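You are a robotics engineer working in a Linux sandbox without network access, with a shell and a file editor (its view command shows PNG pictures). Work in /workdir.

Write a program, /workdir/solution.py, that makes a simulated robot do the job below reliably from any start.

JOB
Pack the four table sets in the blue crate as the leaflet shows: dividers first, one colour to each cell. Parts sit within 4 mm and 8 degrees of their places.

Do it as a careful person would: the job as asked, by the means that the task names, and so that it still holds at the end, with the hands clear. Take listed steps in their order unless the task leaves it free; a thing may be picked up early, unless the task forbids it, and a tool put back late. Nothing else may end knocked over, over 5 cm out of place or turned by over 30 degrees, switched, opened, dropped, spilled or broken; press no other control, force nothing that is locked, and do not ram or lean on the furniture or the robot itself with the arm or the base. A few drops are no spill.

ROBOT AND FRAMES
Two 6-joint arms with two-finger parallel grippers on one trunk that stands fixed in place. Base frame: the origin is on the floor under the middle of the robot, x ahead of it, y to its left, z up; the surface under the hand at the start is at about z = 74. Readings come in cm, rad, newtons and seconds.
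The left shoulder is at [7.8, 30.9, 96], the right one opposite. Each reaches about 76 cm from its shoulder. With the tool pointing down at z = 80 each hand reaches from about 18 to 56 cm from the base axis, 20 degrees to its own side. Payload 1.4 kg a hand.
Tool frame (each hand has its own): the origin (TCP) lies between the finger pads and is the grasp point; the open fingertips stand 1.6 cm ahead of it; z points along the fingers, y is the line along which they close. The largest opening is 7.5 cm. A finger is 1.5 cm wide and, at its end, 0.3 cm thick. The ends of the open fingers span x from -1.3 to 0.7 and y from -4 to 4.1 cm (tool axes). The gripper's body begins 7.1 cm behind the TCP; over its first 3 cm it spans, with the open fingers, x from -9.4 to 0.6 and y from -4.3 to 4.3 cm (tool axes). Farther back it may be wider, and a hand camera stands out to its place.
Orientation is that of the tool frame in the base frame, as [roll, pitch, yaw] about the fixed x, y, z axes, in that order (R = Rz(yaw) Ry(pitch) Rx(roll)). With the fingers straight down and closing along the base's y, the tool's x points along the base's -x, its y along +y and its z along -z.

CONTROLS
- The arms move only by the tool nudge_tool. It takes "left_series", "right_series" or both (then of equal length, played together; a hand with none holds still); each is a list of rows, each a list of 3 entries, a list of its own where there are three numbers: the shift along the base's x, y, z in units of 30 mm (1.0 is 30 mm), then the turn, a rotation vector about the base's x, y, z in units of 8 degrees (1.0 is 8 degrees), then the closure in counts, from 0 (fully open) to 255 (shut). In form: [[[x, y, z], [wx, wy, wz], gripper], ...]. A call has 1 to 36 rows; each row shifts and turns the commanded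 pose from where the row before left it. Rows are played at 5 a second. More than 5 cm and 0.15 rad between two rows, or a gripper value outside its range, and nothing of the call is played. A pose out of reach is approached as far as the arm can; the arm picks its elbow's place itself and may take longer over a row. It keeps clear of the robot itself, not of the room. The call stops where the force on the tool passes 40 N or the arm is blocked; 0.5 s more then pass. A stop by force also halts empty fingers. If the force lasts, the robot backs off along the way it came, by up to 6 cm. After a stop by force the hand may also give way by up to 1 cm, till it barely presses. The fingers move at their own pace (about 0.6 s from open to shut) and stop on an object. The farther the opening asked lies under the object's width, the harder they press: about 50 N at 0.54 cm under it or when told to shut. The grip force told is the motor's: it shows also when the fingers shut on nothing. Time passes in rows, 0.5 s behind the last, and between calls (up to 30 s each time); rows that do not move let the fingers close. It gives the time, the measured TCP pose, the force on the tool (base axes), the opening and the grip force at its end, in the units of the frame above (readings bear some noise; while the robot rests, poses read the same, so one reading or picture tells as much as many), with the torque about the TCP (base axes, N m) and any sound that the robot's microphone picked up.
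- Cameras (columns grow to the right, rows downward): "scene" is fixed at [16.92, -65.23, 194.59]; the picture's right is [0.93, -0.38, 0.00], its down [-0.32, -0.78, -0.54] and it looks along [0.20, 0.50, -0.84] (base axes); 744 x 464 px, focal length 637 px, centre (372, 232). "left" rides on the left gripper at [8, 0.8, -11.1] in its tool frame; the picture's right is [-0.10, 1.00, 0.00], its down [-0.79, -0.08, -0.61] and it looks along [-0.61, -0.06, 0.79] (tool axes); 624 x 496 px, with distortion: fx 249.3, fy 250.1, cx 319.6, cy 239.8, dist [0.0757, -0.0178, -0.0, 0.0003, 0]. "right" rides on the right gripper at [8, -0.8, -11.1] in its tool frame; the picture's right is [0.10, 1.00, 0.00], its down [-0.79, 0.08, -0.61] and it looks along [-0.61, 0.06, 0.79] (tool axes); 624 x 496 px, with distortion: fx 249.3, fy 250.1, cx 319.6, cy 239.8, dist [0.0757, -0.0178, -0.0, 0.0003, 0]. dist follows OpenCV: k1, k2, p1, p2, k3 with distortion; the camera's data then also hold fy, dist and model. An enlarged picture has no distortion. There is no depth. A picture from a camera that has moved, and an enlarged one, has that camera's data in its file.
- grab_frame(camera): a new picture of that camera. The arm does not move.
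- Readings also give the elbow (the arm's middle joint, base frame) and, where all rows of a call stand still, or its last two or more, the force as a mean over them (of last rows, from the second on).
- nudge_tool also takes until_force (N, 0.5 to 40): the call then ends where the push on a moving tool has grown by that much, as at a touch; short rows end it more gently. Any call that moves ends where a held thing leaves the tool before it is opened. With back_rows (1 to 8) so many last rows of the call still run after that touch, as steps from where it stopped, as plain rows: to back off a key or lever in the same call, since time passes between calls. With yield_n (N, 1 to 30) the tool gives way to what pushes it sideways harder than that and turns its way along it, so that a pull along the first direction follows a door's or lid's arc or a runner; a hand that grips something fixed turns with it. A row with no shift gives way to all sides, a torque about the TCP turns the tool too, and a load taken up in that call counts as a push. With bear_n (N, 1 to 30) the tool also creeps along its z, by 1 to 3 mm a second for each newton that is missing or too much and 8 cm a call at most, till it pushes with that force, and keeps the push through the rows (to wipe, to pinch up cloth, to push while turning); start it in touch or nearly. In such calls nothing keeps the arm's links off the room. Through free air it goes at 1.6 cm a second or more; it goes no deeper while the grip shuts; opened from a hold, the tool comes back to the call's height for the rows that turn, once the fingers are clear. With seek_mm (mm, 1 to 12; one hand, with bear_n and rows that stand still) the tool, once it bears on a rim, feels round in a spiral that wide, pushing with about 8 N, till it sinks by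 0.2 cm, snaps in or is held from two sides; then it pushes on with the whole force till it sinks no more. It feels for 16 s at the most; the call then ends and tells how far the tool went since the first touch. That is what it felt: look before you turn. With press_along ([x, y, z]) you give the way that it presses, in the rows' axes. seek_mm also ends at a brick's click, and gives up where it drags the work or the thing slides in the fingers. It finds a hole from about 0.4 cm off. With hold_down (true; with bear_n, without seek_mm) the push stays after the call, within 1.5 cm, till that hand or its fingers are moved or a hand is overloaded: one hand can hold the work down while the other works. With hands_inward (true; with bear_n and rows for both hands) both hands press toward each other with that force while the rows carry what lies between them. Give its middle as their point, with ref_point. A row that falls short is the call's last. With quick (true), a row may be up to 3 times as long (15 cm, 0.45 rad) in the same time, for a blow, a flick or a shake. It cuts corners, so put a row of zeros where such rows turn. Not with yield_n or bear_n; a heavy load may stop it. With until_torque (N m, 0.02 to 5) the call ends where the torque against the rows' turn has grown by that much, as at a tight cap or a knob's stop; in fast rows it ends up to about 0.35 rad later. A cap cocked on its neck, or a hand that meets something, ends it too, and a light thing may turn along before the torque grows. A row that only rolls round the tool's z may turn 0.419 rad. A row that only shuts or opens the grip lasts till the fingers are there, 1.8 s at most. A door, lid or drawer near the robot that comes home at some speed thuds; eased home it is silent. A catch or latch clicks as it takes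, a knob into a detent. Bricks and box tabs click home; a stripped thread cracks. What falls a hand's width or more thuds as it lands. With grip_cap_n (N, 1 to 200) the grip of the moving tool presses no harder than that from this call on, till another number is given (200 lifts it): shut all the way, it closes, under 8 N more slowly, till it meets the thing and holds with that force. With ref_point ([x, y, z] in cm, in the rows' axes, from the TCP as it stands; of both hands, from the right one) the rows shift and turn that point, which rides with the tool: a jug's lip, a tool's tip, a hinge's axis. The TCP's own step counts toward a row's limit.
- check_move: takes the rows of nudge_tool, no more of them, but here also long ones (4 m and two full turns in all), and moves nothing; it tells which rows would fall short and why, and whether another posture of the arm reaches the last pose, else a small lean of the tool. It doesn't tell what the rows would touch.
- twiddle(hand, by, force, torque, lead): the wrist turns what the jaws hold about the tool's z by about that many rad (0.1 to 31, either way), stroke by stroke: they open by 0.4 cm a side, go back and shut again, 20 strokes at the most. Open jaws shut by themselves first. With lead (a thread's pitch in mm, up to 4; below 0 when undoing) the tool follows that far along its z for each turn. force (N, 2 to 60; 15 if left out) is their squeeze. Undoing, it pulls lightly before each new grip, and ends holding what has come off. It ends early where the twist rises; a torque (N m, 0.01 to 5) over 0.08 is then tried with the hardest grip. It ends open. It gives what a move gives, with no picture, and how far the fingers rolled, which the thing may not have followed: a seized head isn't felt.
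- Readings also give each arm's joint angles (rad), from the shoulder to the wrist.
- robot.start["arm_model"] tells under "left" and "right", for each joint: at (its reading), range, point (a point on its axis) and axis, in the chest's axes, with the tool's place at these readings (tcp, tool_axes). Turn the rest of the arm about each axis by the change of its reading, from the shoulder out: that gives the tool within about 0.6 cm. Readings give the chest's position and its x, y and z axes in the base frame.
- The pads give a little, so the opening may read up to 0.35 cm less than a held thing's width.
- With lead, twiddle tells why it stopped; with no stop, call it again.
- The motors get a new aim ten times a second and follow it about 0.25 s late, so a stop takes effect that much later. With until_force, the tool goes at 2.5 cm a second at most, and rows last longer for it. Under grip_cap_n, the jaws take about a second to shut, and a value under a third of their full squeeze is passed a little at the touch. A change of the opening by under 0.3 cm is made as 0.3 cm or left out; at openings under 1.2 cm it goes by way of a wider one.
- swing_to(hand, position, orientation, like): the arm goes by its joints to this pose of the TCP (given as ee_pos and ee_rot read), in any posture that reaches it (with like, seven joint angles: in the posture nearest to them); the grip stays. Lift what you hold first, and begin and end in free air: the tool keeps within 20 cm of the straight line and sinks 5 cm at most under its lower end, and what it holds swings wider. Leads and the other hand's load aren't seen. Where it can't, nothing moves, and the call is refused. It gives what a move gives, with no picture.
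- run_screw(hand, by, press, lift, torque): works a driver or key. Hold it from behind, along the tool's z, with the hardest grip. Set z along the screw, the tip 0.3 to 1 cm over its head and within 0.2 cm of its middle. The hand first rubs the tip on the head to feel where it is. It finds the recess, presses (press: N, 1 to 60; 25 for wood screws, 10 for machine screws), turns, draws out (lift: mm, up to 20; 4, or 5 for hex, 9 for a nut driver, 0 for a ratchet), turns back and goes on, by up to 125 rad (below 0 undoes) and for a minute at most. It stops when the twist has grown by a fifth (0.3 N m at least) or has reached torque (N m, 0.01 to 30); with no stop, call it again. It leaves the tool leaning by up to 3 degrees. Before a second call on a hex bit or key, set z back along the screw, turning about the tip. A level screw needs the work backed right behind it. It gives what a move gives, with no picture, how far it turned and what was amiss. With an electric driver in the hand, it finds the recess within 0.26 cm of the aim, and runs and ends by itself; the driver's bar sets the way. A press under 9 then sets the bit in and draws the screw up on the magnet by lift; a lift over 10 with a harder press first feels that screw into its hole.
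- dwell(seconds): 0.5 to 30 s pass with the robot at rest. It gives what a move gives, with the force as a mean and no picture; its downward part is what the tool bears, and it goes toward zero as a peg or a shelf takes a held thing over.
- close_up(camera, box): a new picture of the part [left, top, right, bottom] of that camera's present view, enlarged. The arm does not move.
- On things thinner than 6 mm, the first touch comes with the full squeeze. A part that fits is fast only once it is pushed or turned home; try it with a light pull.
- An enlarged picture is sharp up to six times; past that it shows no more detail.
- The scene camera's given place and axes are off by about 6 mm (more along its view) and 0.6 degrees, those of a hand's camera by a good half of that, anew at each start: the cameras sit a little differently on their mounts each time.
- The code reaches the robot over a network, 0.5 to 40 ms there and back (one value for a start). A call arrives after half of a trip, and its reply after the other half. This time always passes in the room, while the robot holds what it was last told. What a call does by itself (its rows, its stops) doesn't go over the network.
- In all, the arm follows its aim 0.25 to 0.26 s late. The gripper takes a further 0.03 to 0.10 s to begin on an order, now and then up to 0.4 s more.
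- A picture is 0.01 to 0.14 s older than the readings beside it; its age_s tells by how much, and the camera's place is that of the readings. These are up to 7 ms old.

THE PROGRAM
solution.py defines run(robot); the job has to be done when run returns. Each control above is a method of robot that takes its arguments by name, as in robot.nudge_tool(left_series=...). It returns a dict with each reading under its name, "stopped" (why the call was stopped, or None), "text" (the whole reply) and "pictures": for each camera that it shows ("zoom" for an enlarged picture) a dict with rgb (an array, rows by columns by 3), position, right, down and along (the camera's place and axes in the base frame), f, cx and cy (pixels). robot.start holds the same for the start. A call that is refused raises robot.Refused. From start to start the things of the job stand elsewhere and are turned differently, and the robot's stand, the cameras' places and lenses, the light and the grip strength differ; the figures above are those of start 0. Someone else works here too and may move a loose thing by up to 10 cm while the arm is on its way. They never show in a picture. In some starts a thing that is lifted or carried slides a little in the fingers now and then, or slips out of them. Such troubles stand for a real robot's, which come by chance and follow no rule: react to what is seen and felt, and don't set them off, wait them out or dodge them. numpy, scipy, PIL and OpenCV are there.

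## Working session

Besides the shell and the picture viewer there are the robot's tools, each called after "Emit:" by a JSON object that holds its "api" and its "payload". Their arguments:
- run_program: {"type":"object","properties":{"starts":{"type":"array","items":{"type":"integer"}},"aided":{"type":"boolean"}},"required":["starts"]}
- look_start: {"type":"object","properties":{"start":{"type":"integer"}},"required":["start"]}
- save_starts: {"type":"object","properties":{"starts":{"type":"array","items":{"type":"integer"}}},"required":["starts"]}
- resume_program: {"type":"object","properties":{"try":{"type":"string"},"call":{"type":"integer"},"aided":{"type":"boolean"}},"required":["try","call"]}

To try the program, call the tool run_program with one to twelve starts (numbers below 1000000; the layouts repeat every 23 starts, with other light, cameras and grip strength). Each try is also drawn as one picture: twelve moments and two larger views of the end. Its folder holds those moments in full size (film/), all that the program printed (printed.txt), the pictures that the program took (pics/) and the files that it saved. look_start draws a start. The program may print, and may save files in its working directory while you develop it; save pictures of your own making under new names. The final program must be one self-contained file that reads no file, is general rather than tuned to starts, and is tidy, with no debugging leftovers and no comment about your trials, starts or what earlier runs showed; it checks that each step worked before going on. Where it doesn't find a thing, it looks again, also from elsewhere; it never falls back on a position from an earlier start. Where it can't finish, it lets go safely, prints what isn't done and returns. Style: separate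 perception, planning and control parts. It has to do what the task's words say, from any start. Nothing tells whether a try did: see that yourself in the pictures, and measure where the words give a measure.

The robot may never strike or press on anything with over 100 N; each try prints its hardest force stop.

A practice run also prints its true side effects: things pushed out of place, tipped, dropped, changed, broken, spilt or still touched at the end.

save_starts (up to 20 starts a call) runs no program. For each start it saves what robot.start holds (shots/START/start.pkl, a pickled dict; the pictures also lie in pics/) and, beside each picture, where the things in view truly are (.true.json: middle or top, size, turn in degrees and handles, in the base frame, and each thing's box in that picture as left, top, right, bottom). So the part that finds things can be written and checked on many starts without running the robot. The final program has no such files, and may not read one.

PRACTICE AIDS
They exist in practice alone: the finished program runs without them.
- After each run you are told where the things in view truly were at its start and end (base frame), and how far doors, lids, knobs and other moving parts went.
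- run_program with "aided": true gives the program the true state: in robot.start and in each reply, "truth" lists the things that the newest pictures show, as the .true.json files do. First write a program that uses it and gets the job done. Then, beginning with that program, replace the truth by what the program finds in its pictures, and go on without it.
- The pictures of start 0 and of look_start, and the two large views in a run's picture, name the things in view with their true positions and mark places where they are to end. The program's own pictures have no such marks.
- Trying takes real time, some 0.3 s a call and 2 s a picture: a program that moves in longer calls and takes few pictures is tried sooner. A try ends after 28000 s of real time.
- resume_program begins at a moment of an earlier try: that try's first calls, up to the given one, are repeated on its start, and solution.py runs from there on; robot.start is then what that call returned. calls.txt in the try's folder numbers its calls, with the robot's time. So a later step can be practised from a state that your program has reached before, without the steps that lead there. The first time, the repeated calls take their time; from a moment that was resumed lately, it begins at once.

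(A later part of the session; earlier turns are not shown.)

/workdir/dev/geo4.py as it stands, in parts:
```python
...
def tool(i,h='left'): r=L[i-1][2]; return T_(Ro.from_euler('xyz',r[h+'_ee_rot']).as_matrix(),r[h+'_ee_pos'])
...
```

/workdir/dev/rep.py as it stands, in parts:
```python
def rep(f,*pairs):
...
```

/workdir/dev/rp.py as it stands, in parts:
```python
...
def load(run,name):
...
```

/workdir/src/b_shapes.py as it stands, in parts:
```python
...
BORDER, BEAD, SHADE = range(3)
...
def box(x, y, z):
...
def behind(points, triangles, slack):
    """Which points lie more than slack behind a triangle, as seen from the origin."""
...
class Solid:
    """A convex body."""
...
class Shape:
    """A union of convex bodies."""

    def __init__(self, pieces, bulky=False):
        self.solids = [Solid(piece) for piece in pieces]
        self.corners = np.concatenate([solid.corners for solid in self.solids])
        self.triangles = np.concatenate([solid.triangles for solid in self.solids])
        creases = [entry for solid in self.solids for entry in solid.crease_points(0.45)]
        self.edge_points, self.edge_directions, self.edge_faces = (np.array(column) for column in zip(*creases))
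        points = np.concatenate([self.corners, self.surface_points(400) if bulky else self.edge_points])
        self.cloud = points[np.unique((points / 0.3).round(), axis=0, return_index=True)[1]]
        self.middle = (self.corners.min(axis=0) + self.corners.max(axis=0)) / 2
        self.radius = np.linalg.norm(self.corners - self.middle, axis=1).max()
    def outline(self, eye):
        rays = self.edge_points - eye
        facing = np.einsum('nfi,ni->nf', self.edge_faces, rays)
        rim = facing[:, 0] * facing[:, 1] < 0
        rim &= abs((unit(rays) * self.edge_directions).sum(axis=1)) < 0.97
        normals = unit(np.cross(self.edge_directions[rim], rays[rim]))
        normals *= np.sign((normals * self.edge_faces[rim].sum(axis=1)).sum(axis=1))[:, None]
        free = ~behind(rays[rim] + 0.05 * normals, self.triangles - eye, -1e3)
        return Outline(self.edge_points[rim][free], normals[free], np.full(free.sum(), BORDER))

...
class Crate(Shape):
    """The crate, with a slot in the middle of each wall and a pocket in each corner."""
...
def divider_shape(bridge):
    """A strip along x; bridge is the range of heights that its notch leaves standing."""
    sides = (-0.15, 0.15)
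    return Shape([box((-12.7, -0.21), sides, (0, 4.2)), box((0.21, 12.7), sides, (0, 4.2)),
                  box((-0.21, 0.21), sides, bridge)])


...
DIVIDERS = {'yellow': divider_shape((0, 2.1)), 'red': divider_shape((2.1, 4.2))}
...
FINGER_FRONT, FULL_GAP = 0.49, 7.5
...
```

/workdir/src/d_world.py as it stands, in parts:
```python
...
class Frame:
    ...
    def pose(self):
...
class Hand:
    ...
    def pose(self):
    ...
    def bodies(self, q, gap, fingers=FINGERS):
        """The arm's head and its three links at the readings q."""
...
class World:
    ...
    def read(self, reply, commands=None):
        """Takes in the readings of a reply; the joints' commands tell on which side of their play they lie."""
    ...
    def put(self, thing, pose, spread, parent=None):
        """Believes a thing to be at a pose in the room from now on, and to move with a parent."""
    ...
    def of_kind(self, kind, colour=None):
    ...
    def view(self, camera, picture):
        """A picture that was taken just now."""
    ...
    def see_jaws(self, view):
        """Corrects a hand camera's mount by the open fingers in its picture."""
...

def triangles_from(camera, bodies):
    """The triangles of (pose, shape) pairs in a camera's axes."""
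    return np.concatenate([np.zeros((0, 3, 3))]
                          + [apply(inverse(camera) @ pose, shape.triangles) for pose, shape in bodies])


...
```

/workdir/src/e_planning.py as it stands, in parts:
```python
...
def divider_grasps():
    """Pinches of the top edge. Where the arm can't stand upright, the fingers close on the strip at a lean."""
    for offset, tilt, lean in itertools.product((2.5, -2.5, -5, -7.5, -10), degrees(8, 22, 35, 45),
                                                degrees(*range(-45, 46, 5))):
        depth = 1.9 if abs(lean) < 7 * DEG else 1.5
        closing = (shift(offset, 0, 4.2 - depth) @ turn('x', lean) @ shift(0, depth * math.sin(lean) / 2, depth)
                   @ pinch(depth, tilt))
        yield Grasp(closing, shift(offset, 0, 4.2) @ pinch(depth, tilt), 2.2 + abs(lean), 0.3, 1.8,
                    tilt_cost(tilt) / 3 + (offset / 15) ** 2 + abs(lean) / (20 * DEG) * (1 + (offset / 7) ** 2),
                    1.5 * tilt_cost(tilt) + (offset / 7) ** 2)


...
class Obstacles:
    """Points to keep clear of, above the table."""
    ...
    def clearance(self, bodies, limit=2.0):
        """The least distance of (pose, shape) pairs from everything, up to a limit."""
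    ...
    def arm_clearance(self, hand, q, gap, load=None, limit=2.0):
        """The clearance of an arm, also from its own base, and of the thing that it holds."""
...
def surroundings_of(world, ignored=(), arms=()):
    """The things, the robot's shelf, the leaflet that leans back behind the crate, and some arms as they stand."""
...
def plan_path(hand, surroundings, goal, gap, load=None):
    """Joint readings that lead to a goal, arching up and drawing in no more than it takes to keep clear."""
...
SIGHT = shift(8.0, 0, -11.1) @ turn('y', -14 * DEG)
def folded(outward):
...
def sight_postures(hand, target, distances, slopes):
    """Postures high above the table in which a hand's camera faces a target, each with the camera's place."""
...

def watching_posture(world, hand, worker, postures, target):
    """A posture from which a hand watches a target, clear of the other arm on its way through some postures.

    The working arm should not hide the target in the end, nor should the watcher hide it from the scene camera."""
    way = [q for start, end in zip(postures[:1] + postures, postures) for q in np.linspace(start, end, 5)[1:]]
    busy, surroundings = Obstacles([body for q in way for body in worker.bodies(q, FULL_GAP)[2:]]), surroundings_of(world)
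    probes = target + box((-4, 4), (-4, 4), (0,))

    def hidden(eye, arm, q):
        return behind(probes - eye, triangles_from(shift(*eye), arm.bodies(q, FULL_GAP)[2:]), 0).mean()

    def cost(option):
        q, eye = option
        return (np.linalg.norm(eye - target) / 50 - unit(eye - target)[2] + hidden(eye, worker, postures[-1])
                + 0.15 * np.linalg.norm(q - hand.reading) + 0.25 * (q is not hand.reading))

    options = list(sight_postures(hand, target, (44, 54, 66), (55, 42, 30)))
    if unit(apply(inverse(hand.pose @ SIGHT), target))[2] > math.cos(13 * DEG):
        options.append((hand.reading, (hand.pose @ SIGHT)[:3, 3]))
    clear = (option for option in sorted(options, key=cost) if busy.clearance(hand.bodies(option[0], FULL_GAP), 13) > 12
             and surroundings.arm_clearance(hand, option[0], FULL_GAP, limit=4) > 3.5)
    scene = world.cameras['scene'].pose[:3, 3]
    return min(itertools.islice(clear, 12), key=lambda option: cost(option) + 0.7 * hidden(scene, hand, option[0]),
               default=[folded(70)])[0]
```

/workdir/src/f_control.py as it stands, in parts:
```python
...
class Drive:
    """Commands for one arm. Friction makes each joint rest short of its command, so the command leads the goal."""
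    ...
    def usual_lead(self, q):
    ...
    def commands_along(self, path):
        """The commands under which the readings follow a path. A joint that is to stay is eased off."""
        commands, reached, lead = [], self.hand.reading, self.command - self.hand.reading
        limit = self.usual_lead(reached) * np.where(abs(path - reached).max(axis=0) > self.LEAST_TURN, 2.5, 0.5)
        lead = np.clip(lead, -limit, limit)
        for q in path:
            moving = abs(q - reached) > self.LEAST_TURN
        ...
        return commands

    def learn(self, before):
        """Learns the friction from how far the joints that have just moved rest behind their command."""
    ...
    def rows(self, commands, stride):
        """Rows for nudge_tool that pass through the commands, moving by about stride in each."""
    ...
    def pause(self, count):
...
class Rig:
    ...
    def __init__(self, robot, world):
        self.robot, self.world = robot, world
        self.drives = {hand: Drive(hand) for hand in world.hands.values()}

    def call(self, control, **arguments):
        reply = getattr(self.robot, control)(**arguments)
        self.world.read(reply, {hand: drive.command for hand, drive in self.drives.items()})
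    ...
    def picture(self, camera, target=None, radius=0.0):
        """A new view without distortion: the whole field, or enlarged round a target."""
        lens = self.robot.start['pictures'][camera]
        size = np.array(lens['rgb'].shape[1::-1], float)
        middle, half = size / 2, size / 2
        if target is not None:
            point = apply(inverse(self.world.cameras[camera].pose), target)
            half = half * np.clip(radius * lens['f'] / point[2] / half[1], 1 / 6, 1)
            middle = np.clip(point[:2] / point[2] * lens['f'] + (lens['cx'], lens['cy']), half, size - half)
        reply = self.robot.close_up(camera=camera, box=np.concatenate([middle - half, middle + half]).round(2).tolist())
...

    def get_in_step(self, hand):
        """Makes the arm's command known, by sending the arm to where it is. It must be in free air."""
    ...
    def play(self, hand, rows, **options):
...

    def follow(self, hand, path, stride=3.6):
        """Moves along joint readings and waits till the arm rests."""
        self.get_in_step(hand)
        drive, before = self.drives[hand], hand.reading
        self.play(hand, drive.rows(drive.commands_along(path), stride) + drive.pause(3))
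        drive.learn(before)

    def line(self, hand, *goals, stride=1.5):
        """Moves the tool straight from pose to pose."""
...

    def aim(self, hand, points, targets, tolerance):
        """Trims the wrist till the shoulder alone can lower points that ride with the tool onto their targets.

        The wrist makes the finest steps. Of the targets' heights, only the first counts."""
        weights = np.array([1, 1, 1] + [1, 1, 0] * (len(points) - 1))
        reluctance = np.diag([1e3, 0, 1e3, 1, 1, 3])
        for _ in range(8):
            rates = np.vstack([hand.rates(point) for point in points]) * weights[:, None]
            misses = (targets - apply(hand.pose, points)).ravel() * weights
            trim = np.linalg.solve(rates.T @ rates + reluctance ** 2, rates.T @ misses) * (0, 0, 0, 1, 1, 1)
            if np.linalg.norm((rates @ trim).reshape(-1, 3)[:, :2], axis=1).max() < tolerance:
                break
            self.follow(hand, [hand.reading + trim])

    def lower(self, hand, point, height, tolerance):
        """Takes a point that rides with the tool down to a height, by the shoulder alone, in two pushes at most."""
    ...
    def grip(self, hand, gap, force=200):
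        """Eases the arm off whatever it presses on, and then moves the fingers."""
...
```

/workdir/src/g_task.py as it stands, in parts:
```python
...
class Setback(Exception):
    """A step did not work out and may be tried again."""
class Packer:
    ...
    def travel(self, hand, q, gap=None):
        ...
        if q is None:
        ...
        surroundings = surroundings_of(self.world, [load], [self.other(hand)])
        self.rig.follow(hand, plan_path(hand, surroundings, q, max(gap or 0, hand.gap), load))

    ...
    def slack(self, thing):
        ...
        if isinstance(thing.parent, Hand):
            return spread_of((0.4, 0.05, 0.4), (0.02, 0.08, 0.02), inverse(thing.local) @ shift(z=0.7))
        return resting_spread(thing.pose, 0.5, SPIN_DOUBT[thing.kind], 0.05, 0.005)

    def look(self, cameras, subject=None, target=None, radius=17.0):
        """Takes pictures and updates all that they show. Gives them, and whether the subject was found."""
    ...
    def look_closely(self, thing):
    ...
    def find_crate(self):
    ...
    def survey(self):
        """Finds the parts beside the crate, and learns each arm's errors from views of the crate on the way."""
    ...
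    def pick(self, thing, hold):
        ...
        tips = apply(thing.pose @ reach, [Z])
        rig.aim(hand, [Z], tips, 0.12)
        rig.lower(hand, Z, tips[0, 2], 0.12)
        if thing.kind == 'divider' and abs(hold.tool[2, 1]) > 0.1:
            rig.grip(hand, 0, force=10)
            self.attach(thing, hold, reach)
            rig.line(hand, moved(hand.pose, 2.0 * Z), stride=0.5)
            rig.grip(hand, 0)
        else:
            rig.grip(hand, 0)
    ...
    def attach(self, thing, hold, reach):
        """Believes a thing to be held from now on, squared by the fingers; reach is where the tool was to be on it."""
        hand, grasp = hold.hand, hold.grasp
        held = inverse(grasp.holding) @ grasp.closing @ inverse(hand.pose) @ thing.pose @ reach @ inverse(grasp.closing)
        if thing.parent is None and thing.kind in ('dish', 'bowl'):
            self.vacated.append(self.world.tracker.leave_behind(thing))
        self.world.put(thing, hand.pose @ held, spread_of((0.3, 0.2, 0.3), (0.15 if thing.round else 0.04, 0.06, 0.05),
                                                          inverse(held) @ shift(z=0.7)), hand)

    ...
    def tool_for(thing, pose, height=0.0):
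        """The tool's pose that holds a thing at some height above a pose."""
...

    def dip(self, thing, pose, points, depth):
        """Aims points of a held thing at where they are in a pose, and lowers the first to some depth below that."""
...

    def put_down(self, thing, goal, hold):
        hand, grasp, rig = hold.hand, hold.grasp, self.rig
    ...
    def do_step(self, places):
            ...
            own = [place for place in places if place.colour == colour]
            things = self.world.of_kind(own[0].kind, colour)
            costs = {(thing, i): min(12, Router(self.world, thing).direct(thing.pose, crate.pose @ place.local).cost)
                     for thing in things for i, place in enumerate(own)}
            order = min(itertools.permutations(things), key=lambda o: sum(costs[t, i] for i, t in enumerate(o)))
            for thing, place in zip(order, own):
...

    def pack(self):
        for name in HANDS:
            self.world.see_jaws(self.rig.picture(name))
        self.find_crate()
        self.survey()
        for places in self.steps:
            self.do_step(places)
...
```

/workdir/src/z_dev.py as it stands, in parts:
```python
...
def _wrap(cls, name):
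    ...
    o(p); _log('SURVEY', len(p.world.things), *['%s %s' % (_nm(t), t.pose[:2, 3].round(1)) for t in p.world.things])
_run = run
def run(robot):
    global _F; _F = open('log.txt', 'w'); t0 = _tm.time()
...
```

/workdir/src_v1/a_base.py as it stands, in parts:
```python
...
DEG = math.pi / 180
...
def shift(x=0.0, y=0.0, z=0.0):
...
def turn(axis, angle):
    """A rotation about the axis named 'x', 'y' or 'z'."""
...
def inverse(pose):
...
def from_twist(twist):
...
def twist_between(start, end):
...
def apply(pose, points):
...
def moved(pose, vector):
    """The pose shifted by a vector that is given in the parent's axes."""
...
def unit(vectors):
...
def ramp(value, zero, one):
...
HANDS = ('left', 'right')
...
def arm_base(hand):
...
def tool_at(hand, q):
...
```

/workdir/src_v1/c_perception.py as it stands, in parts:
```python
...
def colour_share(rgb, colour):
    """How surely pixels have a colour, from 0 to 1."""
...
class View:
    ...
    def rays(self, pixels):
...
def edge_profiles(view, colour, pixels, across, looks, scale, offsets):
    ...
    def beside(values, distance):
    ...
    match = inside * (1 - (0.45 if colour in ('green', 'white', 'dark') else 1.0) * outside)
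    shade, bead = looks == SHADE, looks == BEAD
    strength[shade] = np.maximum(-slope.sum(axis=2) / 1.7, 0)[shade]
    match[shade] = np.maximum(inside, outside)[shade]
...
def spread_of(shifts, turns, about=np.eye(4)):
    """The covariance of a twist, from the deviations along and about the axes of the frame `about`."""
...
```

View /workdir/dev/a.png

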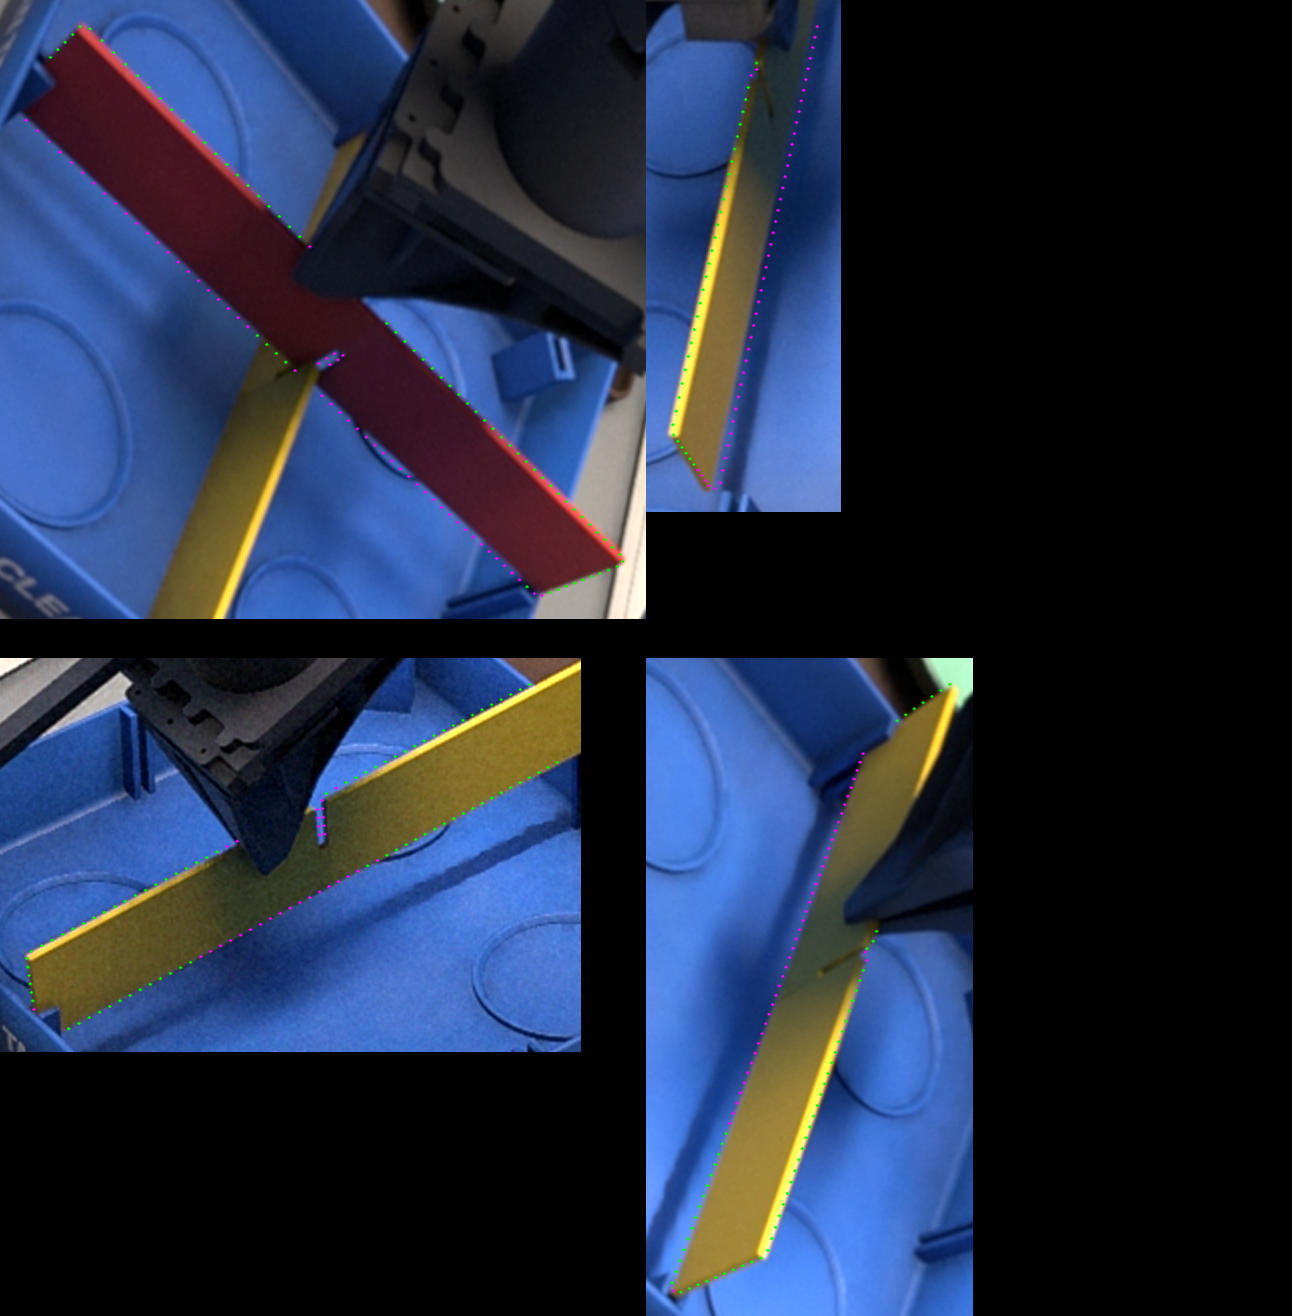

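```bash
cd /workdir && cat > /tmp/e.py <<'E'
exec(open('/workdir/dev/rep.py').read())
rep('c_perception.py','''    shade, bead = looks == SHADE, looks == BEAD
''','''    if colour in DIVIDERS:
        # Over the crate, a divider's glossy side takes on so much blue that only the crate's own blue tells its end.
        blue = colour_share(gaussian_filter1d(rgb, 1.0, axis=1), 'blue')
        match = np.maximum(match, 0.8 * beside(blue, 2.5) * (1 - beside(blue, -2.5)))
    shade, bead = looks == SHADE, looks == BEAD
''')
rep('b_shapes.py','''    """A union of convex bodies."""

    def __init__(self, pieces, bulky=False):
        self.solids = [Solid(piece) for piece in pieces]''','''    """A union of convex bodies. Faces that are seen more obliquely than by the angle gloss only mirror the room."""

    def __init__(self, pieces, bulky=False, gloss=0.0):
        self.solids, self.gloss = [Solid(piece) for piece in pieces], gloss''',
'''        facing = np.einsum('nfi,ni->nf', self.edge_faces, rays)
        rim = facing[:, 0] * facing[:, 1] < 0
''','''        facing = np.einsum('nfi,ni->nf', self.edge_faces, unit(rays))
        rim = (facing.min(axis=1) < -self.gloss) & (facing.max(axis=1) > -self.gloss)
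''',
'''        free = ~behind(rays[rim] + 0.05 * normals, self.triangles - eye, -1e3)''',
'''        free = ~behind(rays[rim] + 0.05 * normals, self.triangles - eye, -1e3) | (facing[rim].max(axis=1) < 0)''',
'''                  box((-0.21, 0.21), sides, bridge)])''','''                  box((-0.21, 0.21), sides, bridge)], gloss=0.12)''')
rep('f_control.py','''    def follow(self, hand, path, stride=3.6):
        """Moves along joint readings and waits till the arm rests."""
        self.get_in_step(hand)
        drive, before = self.drives[hand], hand.reading
        self.play(hand, drive.rows(drive.commands_along(path), stride) + drive.pause(3))
        drive.learn(before)
''','''    def follow(self, hand, path, stride):
        """Moves along joint readings and waits till the arm rests."""
        self.get_in_step(hand)
        drive = self.drives[hand]
        self.play(hand, drive.rows(drive.commands_along(path), stride) + drive.pause(3))

    def fly(self, hand, path):
        """Moves briskly through free air, where the joints' lag tells their friction."""
        before = hand.reading
        self.follow(hand, path, 3.6)
        self.drives[hand].learn(before)
''',
'''    def aim(self, hand, points, targets, tolerance):
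        """Trims the wrist till the shoulder alone can lower points that ride with the tool onto their targets.

        The wrist makes the finest steps. Of the targets' heights, only the first counts."""
        weights = np.array([1, 1, 1] + [1, 1, 0] * (len(points) - 1))
        reluctance = np.diag([1e3, 0, 1e3, 1, 1, 3])
        for _ in range(8):
            rates = np.vstack([hand.rates(point) for point in points]) * weights[:, None]
            misses = (targets - apply(hand.pose, points)).ravel() * weights
            trim = np.linalg.solve(rates.T @ rates + reluctance ** 2, rates.T @ misses) * (0, 0, 0, 1, 1, 1)
            if np.linalg.norm((rates @ trim).reshape(-1, 3)[:, :2], axis=1).max() < tolerance:
                break
            self.follow(hand, [hand.reading + trim])
''','''    def aim(self, hand, points, frame, targets, tolerances):
        """Trims the wrist till the shoulder alone can lower points that ride with the tool onto their targets.

        The wrist makes the finest steps. Targets and their tolerances are given along the axes of a frame."""
        weights, reluctance = 1 / np.ravel(tolerances), np.diag([1e4, 0, 1e4, 10, 10, 30])
        for patience in np.linspace(1, 2, 8):
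            rates = np.vstack([frame[:3, :3].T @ hand.rates(point) for point in points]) * weights[:, None]
            misses = (targets - apply(inverse(frame) @ hand.pose, points)).ravel() * weights
            trim = np.linalg.solve(rates.T @ rates + reluctance ** 2, rates.T @ misses) * (0, 0, 0, 1, 1, 1)
            if abs(rates @ trim).reshape(-1, 3)[:, :2].max() < patience:
                break
            self.follow(hand, [hand.reading + trim], 3.0)
''',
'''        limit = self.usual_lead(reached) * np.where(abs(path - reached).max(axis=0) > self.LEAST_TURN, 2.5, 0.5)''',
'''        limit = self.usual_lead(reached) * np.where(abs(path - reached).max(axis=0) > self.LEAST_TURN, 2.5, 0.5)''')
s=open('/workdir/src/g_task.py').read()
a=s.index('    def dip('); b=s.index('    def put_down(')
s=s[:a]+'''    def dip(self, thing, seat, points, targets, tolerances, depth):
        """Aims points of a held thing at targets in a seat's axes, and lowers the first by a depth past its target."""
        held = apply(thing.local, points)
        self.rig.aim(thing.parent, held, seat.pose, np.array(targets), tolerances)
        self.rig.lower(thing.parent, held[0], apply(seat.pose, targets[0])[2] - depth, 0.12 + 0.4 * depth)

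    def insert_divider(self, thing, seat):
        """Dips the near end into its slot, sets it against the wall, and lets the far end down into its own slot."""
        hand, rig, rim = thing.parent, self.rig, Crate.HEIGHT - Crate.FLOOR
        toward = np.sign(seat.pose[:3, 0] @ (arm_base(hand.name) - seat.pose[:3, 3]))
        ends = np.array([12.7 * toward * X, -12.7 * toward * X])

        def hold_ends_at(near_height, far_height, past):
            slant = turn('y', toward * (far_height - near_height) / 25.4)
            rig.line(hand, self.tool_for(thing, seat.pose @ shift(past * toward) @ slant, (near_height + far_height) / 2),
                     stride=0.7)
            return seen_ends()

        def seen_ends():
            self.look_closely(thing)
            return apply(inverse(seat.pose) @ thing.pose, ends)

        near = far = rim * Z
        for aside in (0, 0, 0, 0.15, -0.15, 0):
            if near[2] > rim - 0.3 or abs(near[1]) > 0.4:
                hold_ends_at(rim + 0.5, rim + 2.7, -0.2)
                self.dip(thing, seat, ends, ends + (-0.2 * toward, aside, rim), [(0.12, 0.045, 0.1), (9, 0.12, 99)], 0.8)
                near, far = seen_ends()
                if near[2] > rim - 0.3 or abs(near[1]) > 0.4:
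                    continue
            if far[2] < rim + 0.15:
                near, far = hold_ends_at(rim - 1.2, rim + 0.7, 0.05)
            self.dip(thing, seat, ends[::-1], [ends[1] + (0.4 * toward, aside, rim), near],
                     [(0.25, 0.045, 0.1), (9, 0.15, 99)], 1.0)
            near, far = seen_ends()
            if max(near[2], far[2]) < rim - 0.3 and abs(far[1]) < 0.4:
                near, far = hold_ends_at(-0.5, -0.5, 0)
                if max(near[2], far[2]) < 1.0:
                    return
        raise Setback(f'the {thing} does not go into its slots')

    def insert_spoon(self, thing, seat):
        hand, rig, rim = thing.parent, self.rig, Crate.POCKET_TOP - Crate.FLOOR
        for x, y in ((0, 0), (0, 0), (0.25, 0), (-0.25, 0), (0, 0.25), (0, -0.25)):
            rig.line(hand, self.tool_for(thing, seat.pose, rim + 0.7))
            self.look_closely(thing)
            self.dip(thing, seat, [0 * Z], [(x, y, rim)], (0.06, 0.06, 0.1), 1.0)
            if (inverse(seat.pose) @ thing.pose)[2, 3] < rim - 0.5:
                rig.line(hand, self.tool_for(thing, seat.pose, 1.8), self.tool_for(thing, seat.pose, -0.1), stride=0.7)
                return
        raise Setback(f'the {thing} does not go into its pocket')

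    def set_vessel(self, thing, seat):
        hand = thing.parent
        self.rig.line(hand, self.tool_for(thing, seat.pose, 5.5), self.tool_for(thing, seat.pose, 0.8))
        self.look(HANDS, thing)
        self.dip(thing, seat, [0 * Z], [0 * Z], (0.08, 0.08, 0.1), 0.15)

'''+s[b:]
open('/workdir/src/g_task.py','w').write(s)
rep('g_task.py','self.rig.follow(hand, plan_path(','self.rig.fly(hand, plan_path(',
'''        rig.aim(hand, [Z], tips, 0.12)''','''        rig.aim(hand, [Z], np.eye(4), tips, (0.1, 0.1, 0.1))''',
'''        if thing.kind == 'divider' and abs(hold.tool[2, 1]) > 0.1:
            rig.grip(hand, 0, force=10)
            self.attach(thing, hold, reach)
            rig.line(hand, moved(hand.pose, 2.0 * Z), stride=0.5)
            rig.grip(hand, 0)
''','''        if thing.kind == 'divider' and abs(hold.tool[2, 1]) > 0.13:
            rig.grip(hand, 0, force=3)
            self.attach(thing, hold, reach)
            raised = moved(hand.pose, 2.0 * Z)
            for _ in range(3):
                if hand.pose[2, 3] < raised[2, 3] - 0.6:
                    rig.line(hand, raised, stride=0.5)
            rig.grip(hand, 0)
''',
'''        held = inverse(grasp.holding) @ grasp.closing @ inverse(hand.pose) @ thing.pose @ reach @ inverse(grasp.closing)
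''','''        held = from_twist(twist_between(hand.pose, thing.pose @ reach) * (1, 0, 1, 0, 1, 0)) @ inverse(grasp.holding)
''',
'''        self.world.put(thing, hand.pose @ held, spread_of((0.3, 0.2, 0.3), (0.15 if thing.round else 0.04, 0.06, 0.05),
                                                          inverse(held) @ shift(z=0.7)), hand)''',
'''        self.world.put(thing, hand.pose @ held, held_spread(thing, held), hand)''',
'''            return spread_of((0.4, 0.05, 0.4), (0.02, 0.08, 0.02), inverse(thing.local) @ shift(z=0.7))''',
'''            return held_spread(thing, thing.local)''')
rep('d_world.py','''def triangles_from(camera, bodies):''','''def held_spread(thing, local):
    """How a thing may sit otherwise between the fingers. A flat one can only slide and turn along their pads."""
    side, twist = (0.015, 0.002) if thing.kind == 'divider' else (0.15, 0.08)
    return spread_of((0.4, side, 0.4), (twist, 0.08, twist / 2), inverse(local) @ shift(z=0.7))


def triangles_from(camera, bodies):''')
s=open('/workdir/src/e_planning.py').read()
a=s.index('def watching_posture(')
s=s[:a]+'''def watching_posture(world, hand, worker, postures, target):
    """A posture from which a hand watches a target, clear of the other arm on its way through some postures.

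    It should look across the worker's own line of sight, past the worker, and not block the scene camera's view."""
    way = [q for start, end in zip(postures[:1] + postures, postures) for q in np.linspace(start, end, 5)[1:]]
    busy, surroundings = Obstacles([body for q in way for body in worker.bodies(q, FULL_GAP)[2:]]), surroundings_of(world)
    probes, across = target + box((-5, 5), (-5, 5), (0,)), tool_at(worker.name, postures[-1])[:3, 1]

    def hidden(eye, arm, q):
        return behind(probes - eye, triangles_from(shift(*eye), arm.bodies(q, FULL_GAP)[2:]), 0).mean()

    def view_cost(q, eye):
        sight = unit(eye - target)
        return (np.linalg.norm(eye - target) / 50 - sight[2] + ramp(abs(sight @ across), 0.45, 0)
                + hidden(eye, worker, postures[-1]) + 0.15 * np.linalg.norm(q - hand.reading)
                + 0.4 * (q is not hand.reading))

    options = list(sight_postures(hand, target, (42, 52, 64), (58, 44, 30)))
    if unit(apply(inverse(hand.pose @ SIGHT), target))[2] > math.cos(13 * DEG):
        options.append((hand.reading, (hand.pose @ SIGHT)[:3, 3]))
    best = math.inf, folded(70)
    for cost, q in sorted(((view_cost(*option), option[0]) for option in options), key=lambda option: option[0]):
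        if cost < best[0] and surroundings.arm_clearance(hand, q, FULL_GAP, limit=4) > 3:
            room = busy.clearance(hand.bodies(q, FULL_GAP), 13)
            cost += ramp(room, 13, 7) + 0.7 * hidden(world.cameras['scene'].pose[:3, 3], hand, q)
            if room > 7 and cost < best[0]:
                best = cost, q
    return best[1]
'''
open('/workdir/src/e_planning.py','w').write(s)
rep('e_planning.py','''        depth = 1.9 if abs(lean) < 7 * DEG else 1.5''','''        depth = 1.9 if abs(lean) < 12 * DEG else 1.2''')
rep('z_dev.py','''_run = run
''','''@_wrap(Packer, 'deliver')
def _(o, p, *a, **k):
    r, p.rig.robot = p.rig.robot, None; _pk.dump((p, _S['ids']), open('ck%03d.pkl' % _S['n'], 'wb')); p.rig.robot = r
    return o(p, *a, **k)
class _U(_pk.Unpickler):
    def find_class(s, m, n): return globals()[n] if n in globals() and not m.startswith(('numpy', 'scipy', 'coll')) else super().find_class(m, n)
@_wrap(Packer, '__init__')
def _(o, p, robot):
    if robot.start['time'] == 0: return o(p, robot)
    name = open('/workdir/dev/resume.txt').read().split(); q, _S['ids'] = _U(open('/workdir/runs/%s/ck%03d.pkl' % (name[0], int(name[1])), 'rb')).load()
    vars(p).update(vars(q)); p.rig.robot = robot; _S['n'] = int(name[1]); _S['resumed'] = True
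@_wrap(Packer, 'get_bearings')
def _(o, p): _S.get('resumed') or o(p)
_run = run
''')
rep('g_task.py','''    def pack(self):
        for name in HANDS:
            self.world.see_jaws(self.rig.picture(name))
        self.find_crate()
        self.survey()
''','''    def get_bearings(self):
        for name in HANDS:
            self.world.see_jaws(self.rig.picture(name))
        self.find_crate()
        self.survey()

    def pack(self):
        self.get_bearings()
''','''            things = self.world.of_kind(own[0].kind, colour)
''','''            things = self.world.of_kind(own[0].kind, colour)
            own = [p for p in own if not any(t.parent is crate and np.linalg.norm((t.local - p.local)[:3, 3]) < 2 for t in things)]
            things = [t for t in things if t.parent is None]
''')
rep('f_control.py','''        lens = self.robot.start['pictures'][camera]
        size = np.array(lens['rgb'].shape[1::-1], float)
''','''        size, focal, centre = self.lenses[camera]
''',"radius * lens['f'] / point[2]","radius * focal / point[2]","point[2] * lens['f'] + (lens['cx'], lens['cy']),","point[2] * focal + centre,",
'''        self.drives = {hand: Drive(hand) for hand in world.hands.values()}
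''','''        self.drives = {hand: Drive(hand) for hand in world.hands.values()}
        self.lenses = {camera: (np.array(picture['rgb'].shape[1::-1]), picture['f'], (picture['cx'], picture['cy']))
                       for camera, picture in robot.start['pictures'].items()}
''')
E
python3 /tmp/e.py; sh dev/build.sh dev/x1.py; python3 dev/t12.py 2 015_start1:122:l 015_start1:66:r; python3 -c "
import cv2; i=cv2.imread('dev/a.png'); cv2.imwrite('dev/a.png',cv2.resize(i,None,fx=.7,fy=.7))"
```

```text
1975 solution.py
```

View /workdir/dev/a.png

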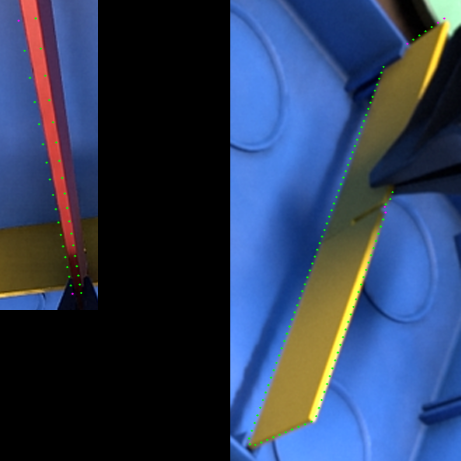

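Emit:
{"api": "run_program", "payload": {"starts": [7,12], "aided": true}}

```text
start 7: the program ran to its end; ended at 98 s after 47 calls; force stops 0; side effects: none; picture: runs/016_start7/film.png
truly, at the start (base frame, cm): blue crate middle [49.5, 27.0, 76.3], turned -90.0 degrees; yellow divider middle [61.6, -3.9, 76.5], turned -91.0 degrees; red divider middle [64.9, -3.9, 76.5], turned -91.0 degrees; white side dish middle [39.7, 64.2, 75.6], turned -90.0 degrees; white soup bowl middle [39.6, 5.8, 76.7], turned -91.0 degrees; white tasting cup middle [62.5, 68.5, 77.2], turned -90.0 degrees; white soup spoon middle [38.0, -16.4, 80.7], turned -91.0 degrees; green side dish middle [39.7, 50.7, 75.6], turned -90.0 degrees; green soup bowl middle [39.5, -6.0, 76.7], turned -91.0 degrees; green tasting cup middle [62.5, 60.7, 77.2], turned -90.0 degrees; green soup spoon middle [43.6, -16.5, 80.7], turned -91.0 degrees; white side dish middle [52.2, 64.2, 75.6], turned -90.0 degrees; white soup bowl middle [51.7, -6.1, 76.7], turned -91.0 degrees; white tasting cup middle [62.5, 45.1, 77.2], turned -90.0 degrees; white soup spoon middle [49.2, -16.5, 80.7], turned -91.0 degrees; green side dish middle [52.2, 50.7, 75.6], turned -90.0 degrees
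truly, at the end (base frame, cm): blue crate middle [49.5, 27.0, 76.3], turned -90.0 degrees; yellow divider middle [61.6, -3.9, 76.5], turned -91.0 degrees; red divider middle [64.9, -3.9, 76.5], turned -91.0 degrees; white side dish middle [39.7, 64.2, 75.6], turned -90.0 degrees; white soup bowl middle [39.6, 5.8, 76.7], turned -91.0 degrees; white tasting cup middle [62.5, 68.5, 77.2], turned -90.0 degrees; white soup spoon middle [38.0, -16.4, 80.7], turned -91.0 degrees; green side dish middle [39.7, 50.7, 75.6], turned -90.0 degrees; green soup bowl middle [39.5, -6.0, 76.7], turned -91.0 degrees; green tasting cup middle [62.5, 60.7, 77.2], turned -90.0 degrees; white side dish middle [52.2, 64.2, 75.6], turned -90.0 degrees; white soup bowl middle [51.7, -6.1, 76.7], turned -91.0 degrees; white tasting cup middle [62.5, 45.1, 77.2], turned -90.0 degrees; white soup spoon middle [49.2, -16.5, 80.7], turned -91.0 degrees; green side dish middle [52.2, 50.7, 75.6], turned -90.0 degrees; green soup bowl middle [51.8, 5.7, 76.7], turned -91.0 degrees
 in follow
    self.play(hand, drive.rows(drive.commands_along(path), stride) + drive.pause(3))
    ~~~~~~~~~^^^^^^^^^^^^^^^^^^^^^^^^^^^^^^^^^^^^^^^^^^^^^^^^^^^^^^^^^^^^^^^^^^^^^^^
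  File "solution.py", line 1543, in play
    raise Blocked(reply['stopped'] or 'out of reach')
<run_path>.Blocked: stopped in row 17 (left hand): the held thing left the tool; the commanded pose is now the measured one

real 149 s cpu 11

start 12: the program ran to its end; ended at 247 s after 171 calls; force stops 0; side effects: sets upper is still touched; picture: runs/016_start12/film.png
truly, at the start (base frame, cm): blue crate middle [44.5, 17.0, 76.3], turned -90.0 degrees; yellow divider middle [57.1, -14.8, 76.5], turned -92.0 degrees; red divider middle [60.4, -14.9, 76.5], turned -92.0 degrees; white side dish middle [33.3, 54.0, 75.6], turned -89.0 degrees; white soup bowl middle [35.4, -4.4, 76.7], turned -92.0 degrees; white tasting cup middle [56.1, 58.6, 77.2], turned -89.0 degrees; white soup spoon middle [33.1, -26.7, 80.7], turned -92.0 degrees; green side dish middle [31.6, 40.1, 75.6], turned -35.0 degrees; green soup bowl middle [35.0, -16.2, 76.7], turned -92.0 degrees; green tasting cup middle [56.2, 50.8, 77.2], turned -89.0 degrees; green soup spoon middle [38.7, -26.9, 80.7], turned -92.0 degrees; white side dish middle [45.8, 54.1, 75.6], turned -89.0 degrees; white soup bowl middle [47.2, -16.7, 76.7], turned -92.0 degrees; white tasting cup middle [56.4, 35.2, 77.2], turned -89.0 degrees; white soup spoon middle [44.3, -27.1, 80.7], turned -92.0 degrees; green side dish middle [46.0, 40.6, 75.6], turned -89.0 degrees
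truly, at the end (base frame, cm): blue crate middle [44.5, 17.0, 76.3], turned -90.0 degrees; yellow divider middle [44.5, 16.9, 76.5], turned -90.0 degrees; red divider middle [44.5, 16.8, 79.1], turned 179.0 degrees; white side dish middle [33.3, 54.0, 75.6], turned -89.0 degrees; white soup bowl middle [35.4, -4.5, 76.7], turned -92.0 degrees; white tasting cup middle [56.1, 58.6, 77.2], turned -89.0 degrees; white soup spoon middle [33.1, -26.7, 80.7], turned -92.0 degrees; green side dish middle [31.6, 40.1, 75.6], turned -35.0 degrees; green soup bowl middle [34.9, -16.3, 76.7], turned -92.0 degrees; green tasting cup middle [56.2, 50.8, 77.2], turned -89.0 degrees; green soup spoon middle [38.7, -27.0, 80.7], turned -92.0 degrees; white side dish middle [45.8, 54.1, 75.6], turned -89.0 degrees; white soup bowl middle [47.1, -16.8, 76.7], turned -93.0 degrees; white tasting cup middle [56.4, 35.2, 77.2], turned -89.0 degrees; white soup spoon middle [44.2, -27.2, 80.7], turned -92.0 degrees; green side dish middle [46.0, 40.6, 75.6], turned -89.0 degrees
wn
    {'divider': self.insert_divider, 'spoon': self.insert_spoon}.get(thing.kind, self.set_vessel)(thing, seat)
    ~~~~~~~~~~~~~~~~~~~~~~~~~~~~~~~~~~~~~~~~~~~~~~~~~~~~~~~~~~~~~~~~~~~~~~~~~~~~~~~~~~~~~~~~~~~~~^^^^^^^^^^^^^
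  File "solution.py", line 1780, in insert_divider
    raise Setback(f'the {thing} does not go into its slots')
<run_path>.Setback: the red divider does not go into its slots

real 485 s cpu 19
```

```bash
cd /workdir && cat > dev/lg.sh <<'E'
awk -v a=$2 -v b=$3 '$1>=a&&$1<=b' /workdir/runs/$1/log.txt | sed -E 's/ +/ /g; s/\[ /[/g; s/ \]/]/g; s/\.([] ])/\1/g; s/ dq \[[^]]*\]//; s/look True/L/; s/true-est/te/' | cut -d' ' -f2,4- | grep -v -E "move . \[-?0(\.[0-2][0-9]?)? -?0(\.[0-2][0-9]?)? -?0(\.[01][0-9]?)?\]" | cut -c1-${4:-190}
E
sh dev/lg.sh 016_start7 36 200
```

```text
36 look None s:71/71
36 SURVEY 17 bcra0 [48.2 26.4] wdis1 [51.4 63.4] wdis2 [38.9 63.6] wcup3 [61.7 44.3] gdis4 [51.2 49.9] wcup5 [61.8 67.8] wbow6 [50.9 -6.6] gcup7 [61.6 52] gdis8 [38.7 50] gbow9 [39 -6.5] gbo
37 move r [-14.39 17 19.15] miss [0.2 -1.7 -2] F [6 -2 3] 7.5
37 PICK ydiv11 left cost 2.1 [60.56 -4.45 74.39] off -3.0 tilt 22 lean 30 elbow 0.97
38 move l [39.7 -55.81 -17.62] miss [-1.2 -1.9 -0.1] F [-9 6 1] 2.74
39 L l:0/0,105/111 | d [0.6 -1.4 -0.1 1 -0 0.2] te [-3.2 -1.9 0.2] tilt 0/1 
40 move l [1.46 0.14 -3.56] miss [4 -1.8 1.9] F [-14 7 2] 2.74
42 L l:0/0,83/90 s:77/77,94/100 | d [0.2 -0.3 -0.1 -0.3 0 0.1] te [-0.6 0.4 0.4] tilt 0/1 
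43 move l [0.11 0.38 -0.01] miss [-0.8 -0.1 -0.1] F [-6 4 2] 2.74
45 move l [-0.14 0.09 -0.61] miss [0.4 -0.1 0.9] F [-5 3 2] 2.74
46 grip 0 {'force': 3} -> 0.56 36.5
47 TEXT stopped in row 17 (left hand): the held thing left the tool; the commanded pose is now the measured one ['stopped in row 17 (left hand): the held thing left the tool; the commanded p
47 Traceback (most recent call last):
```

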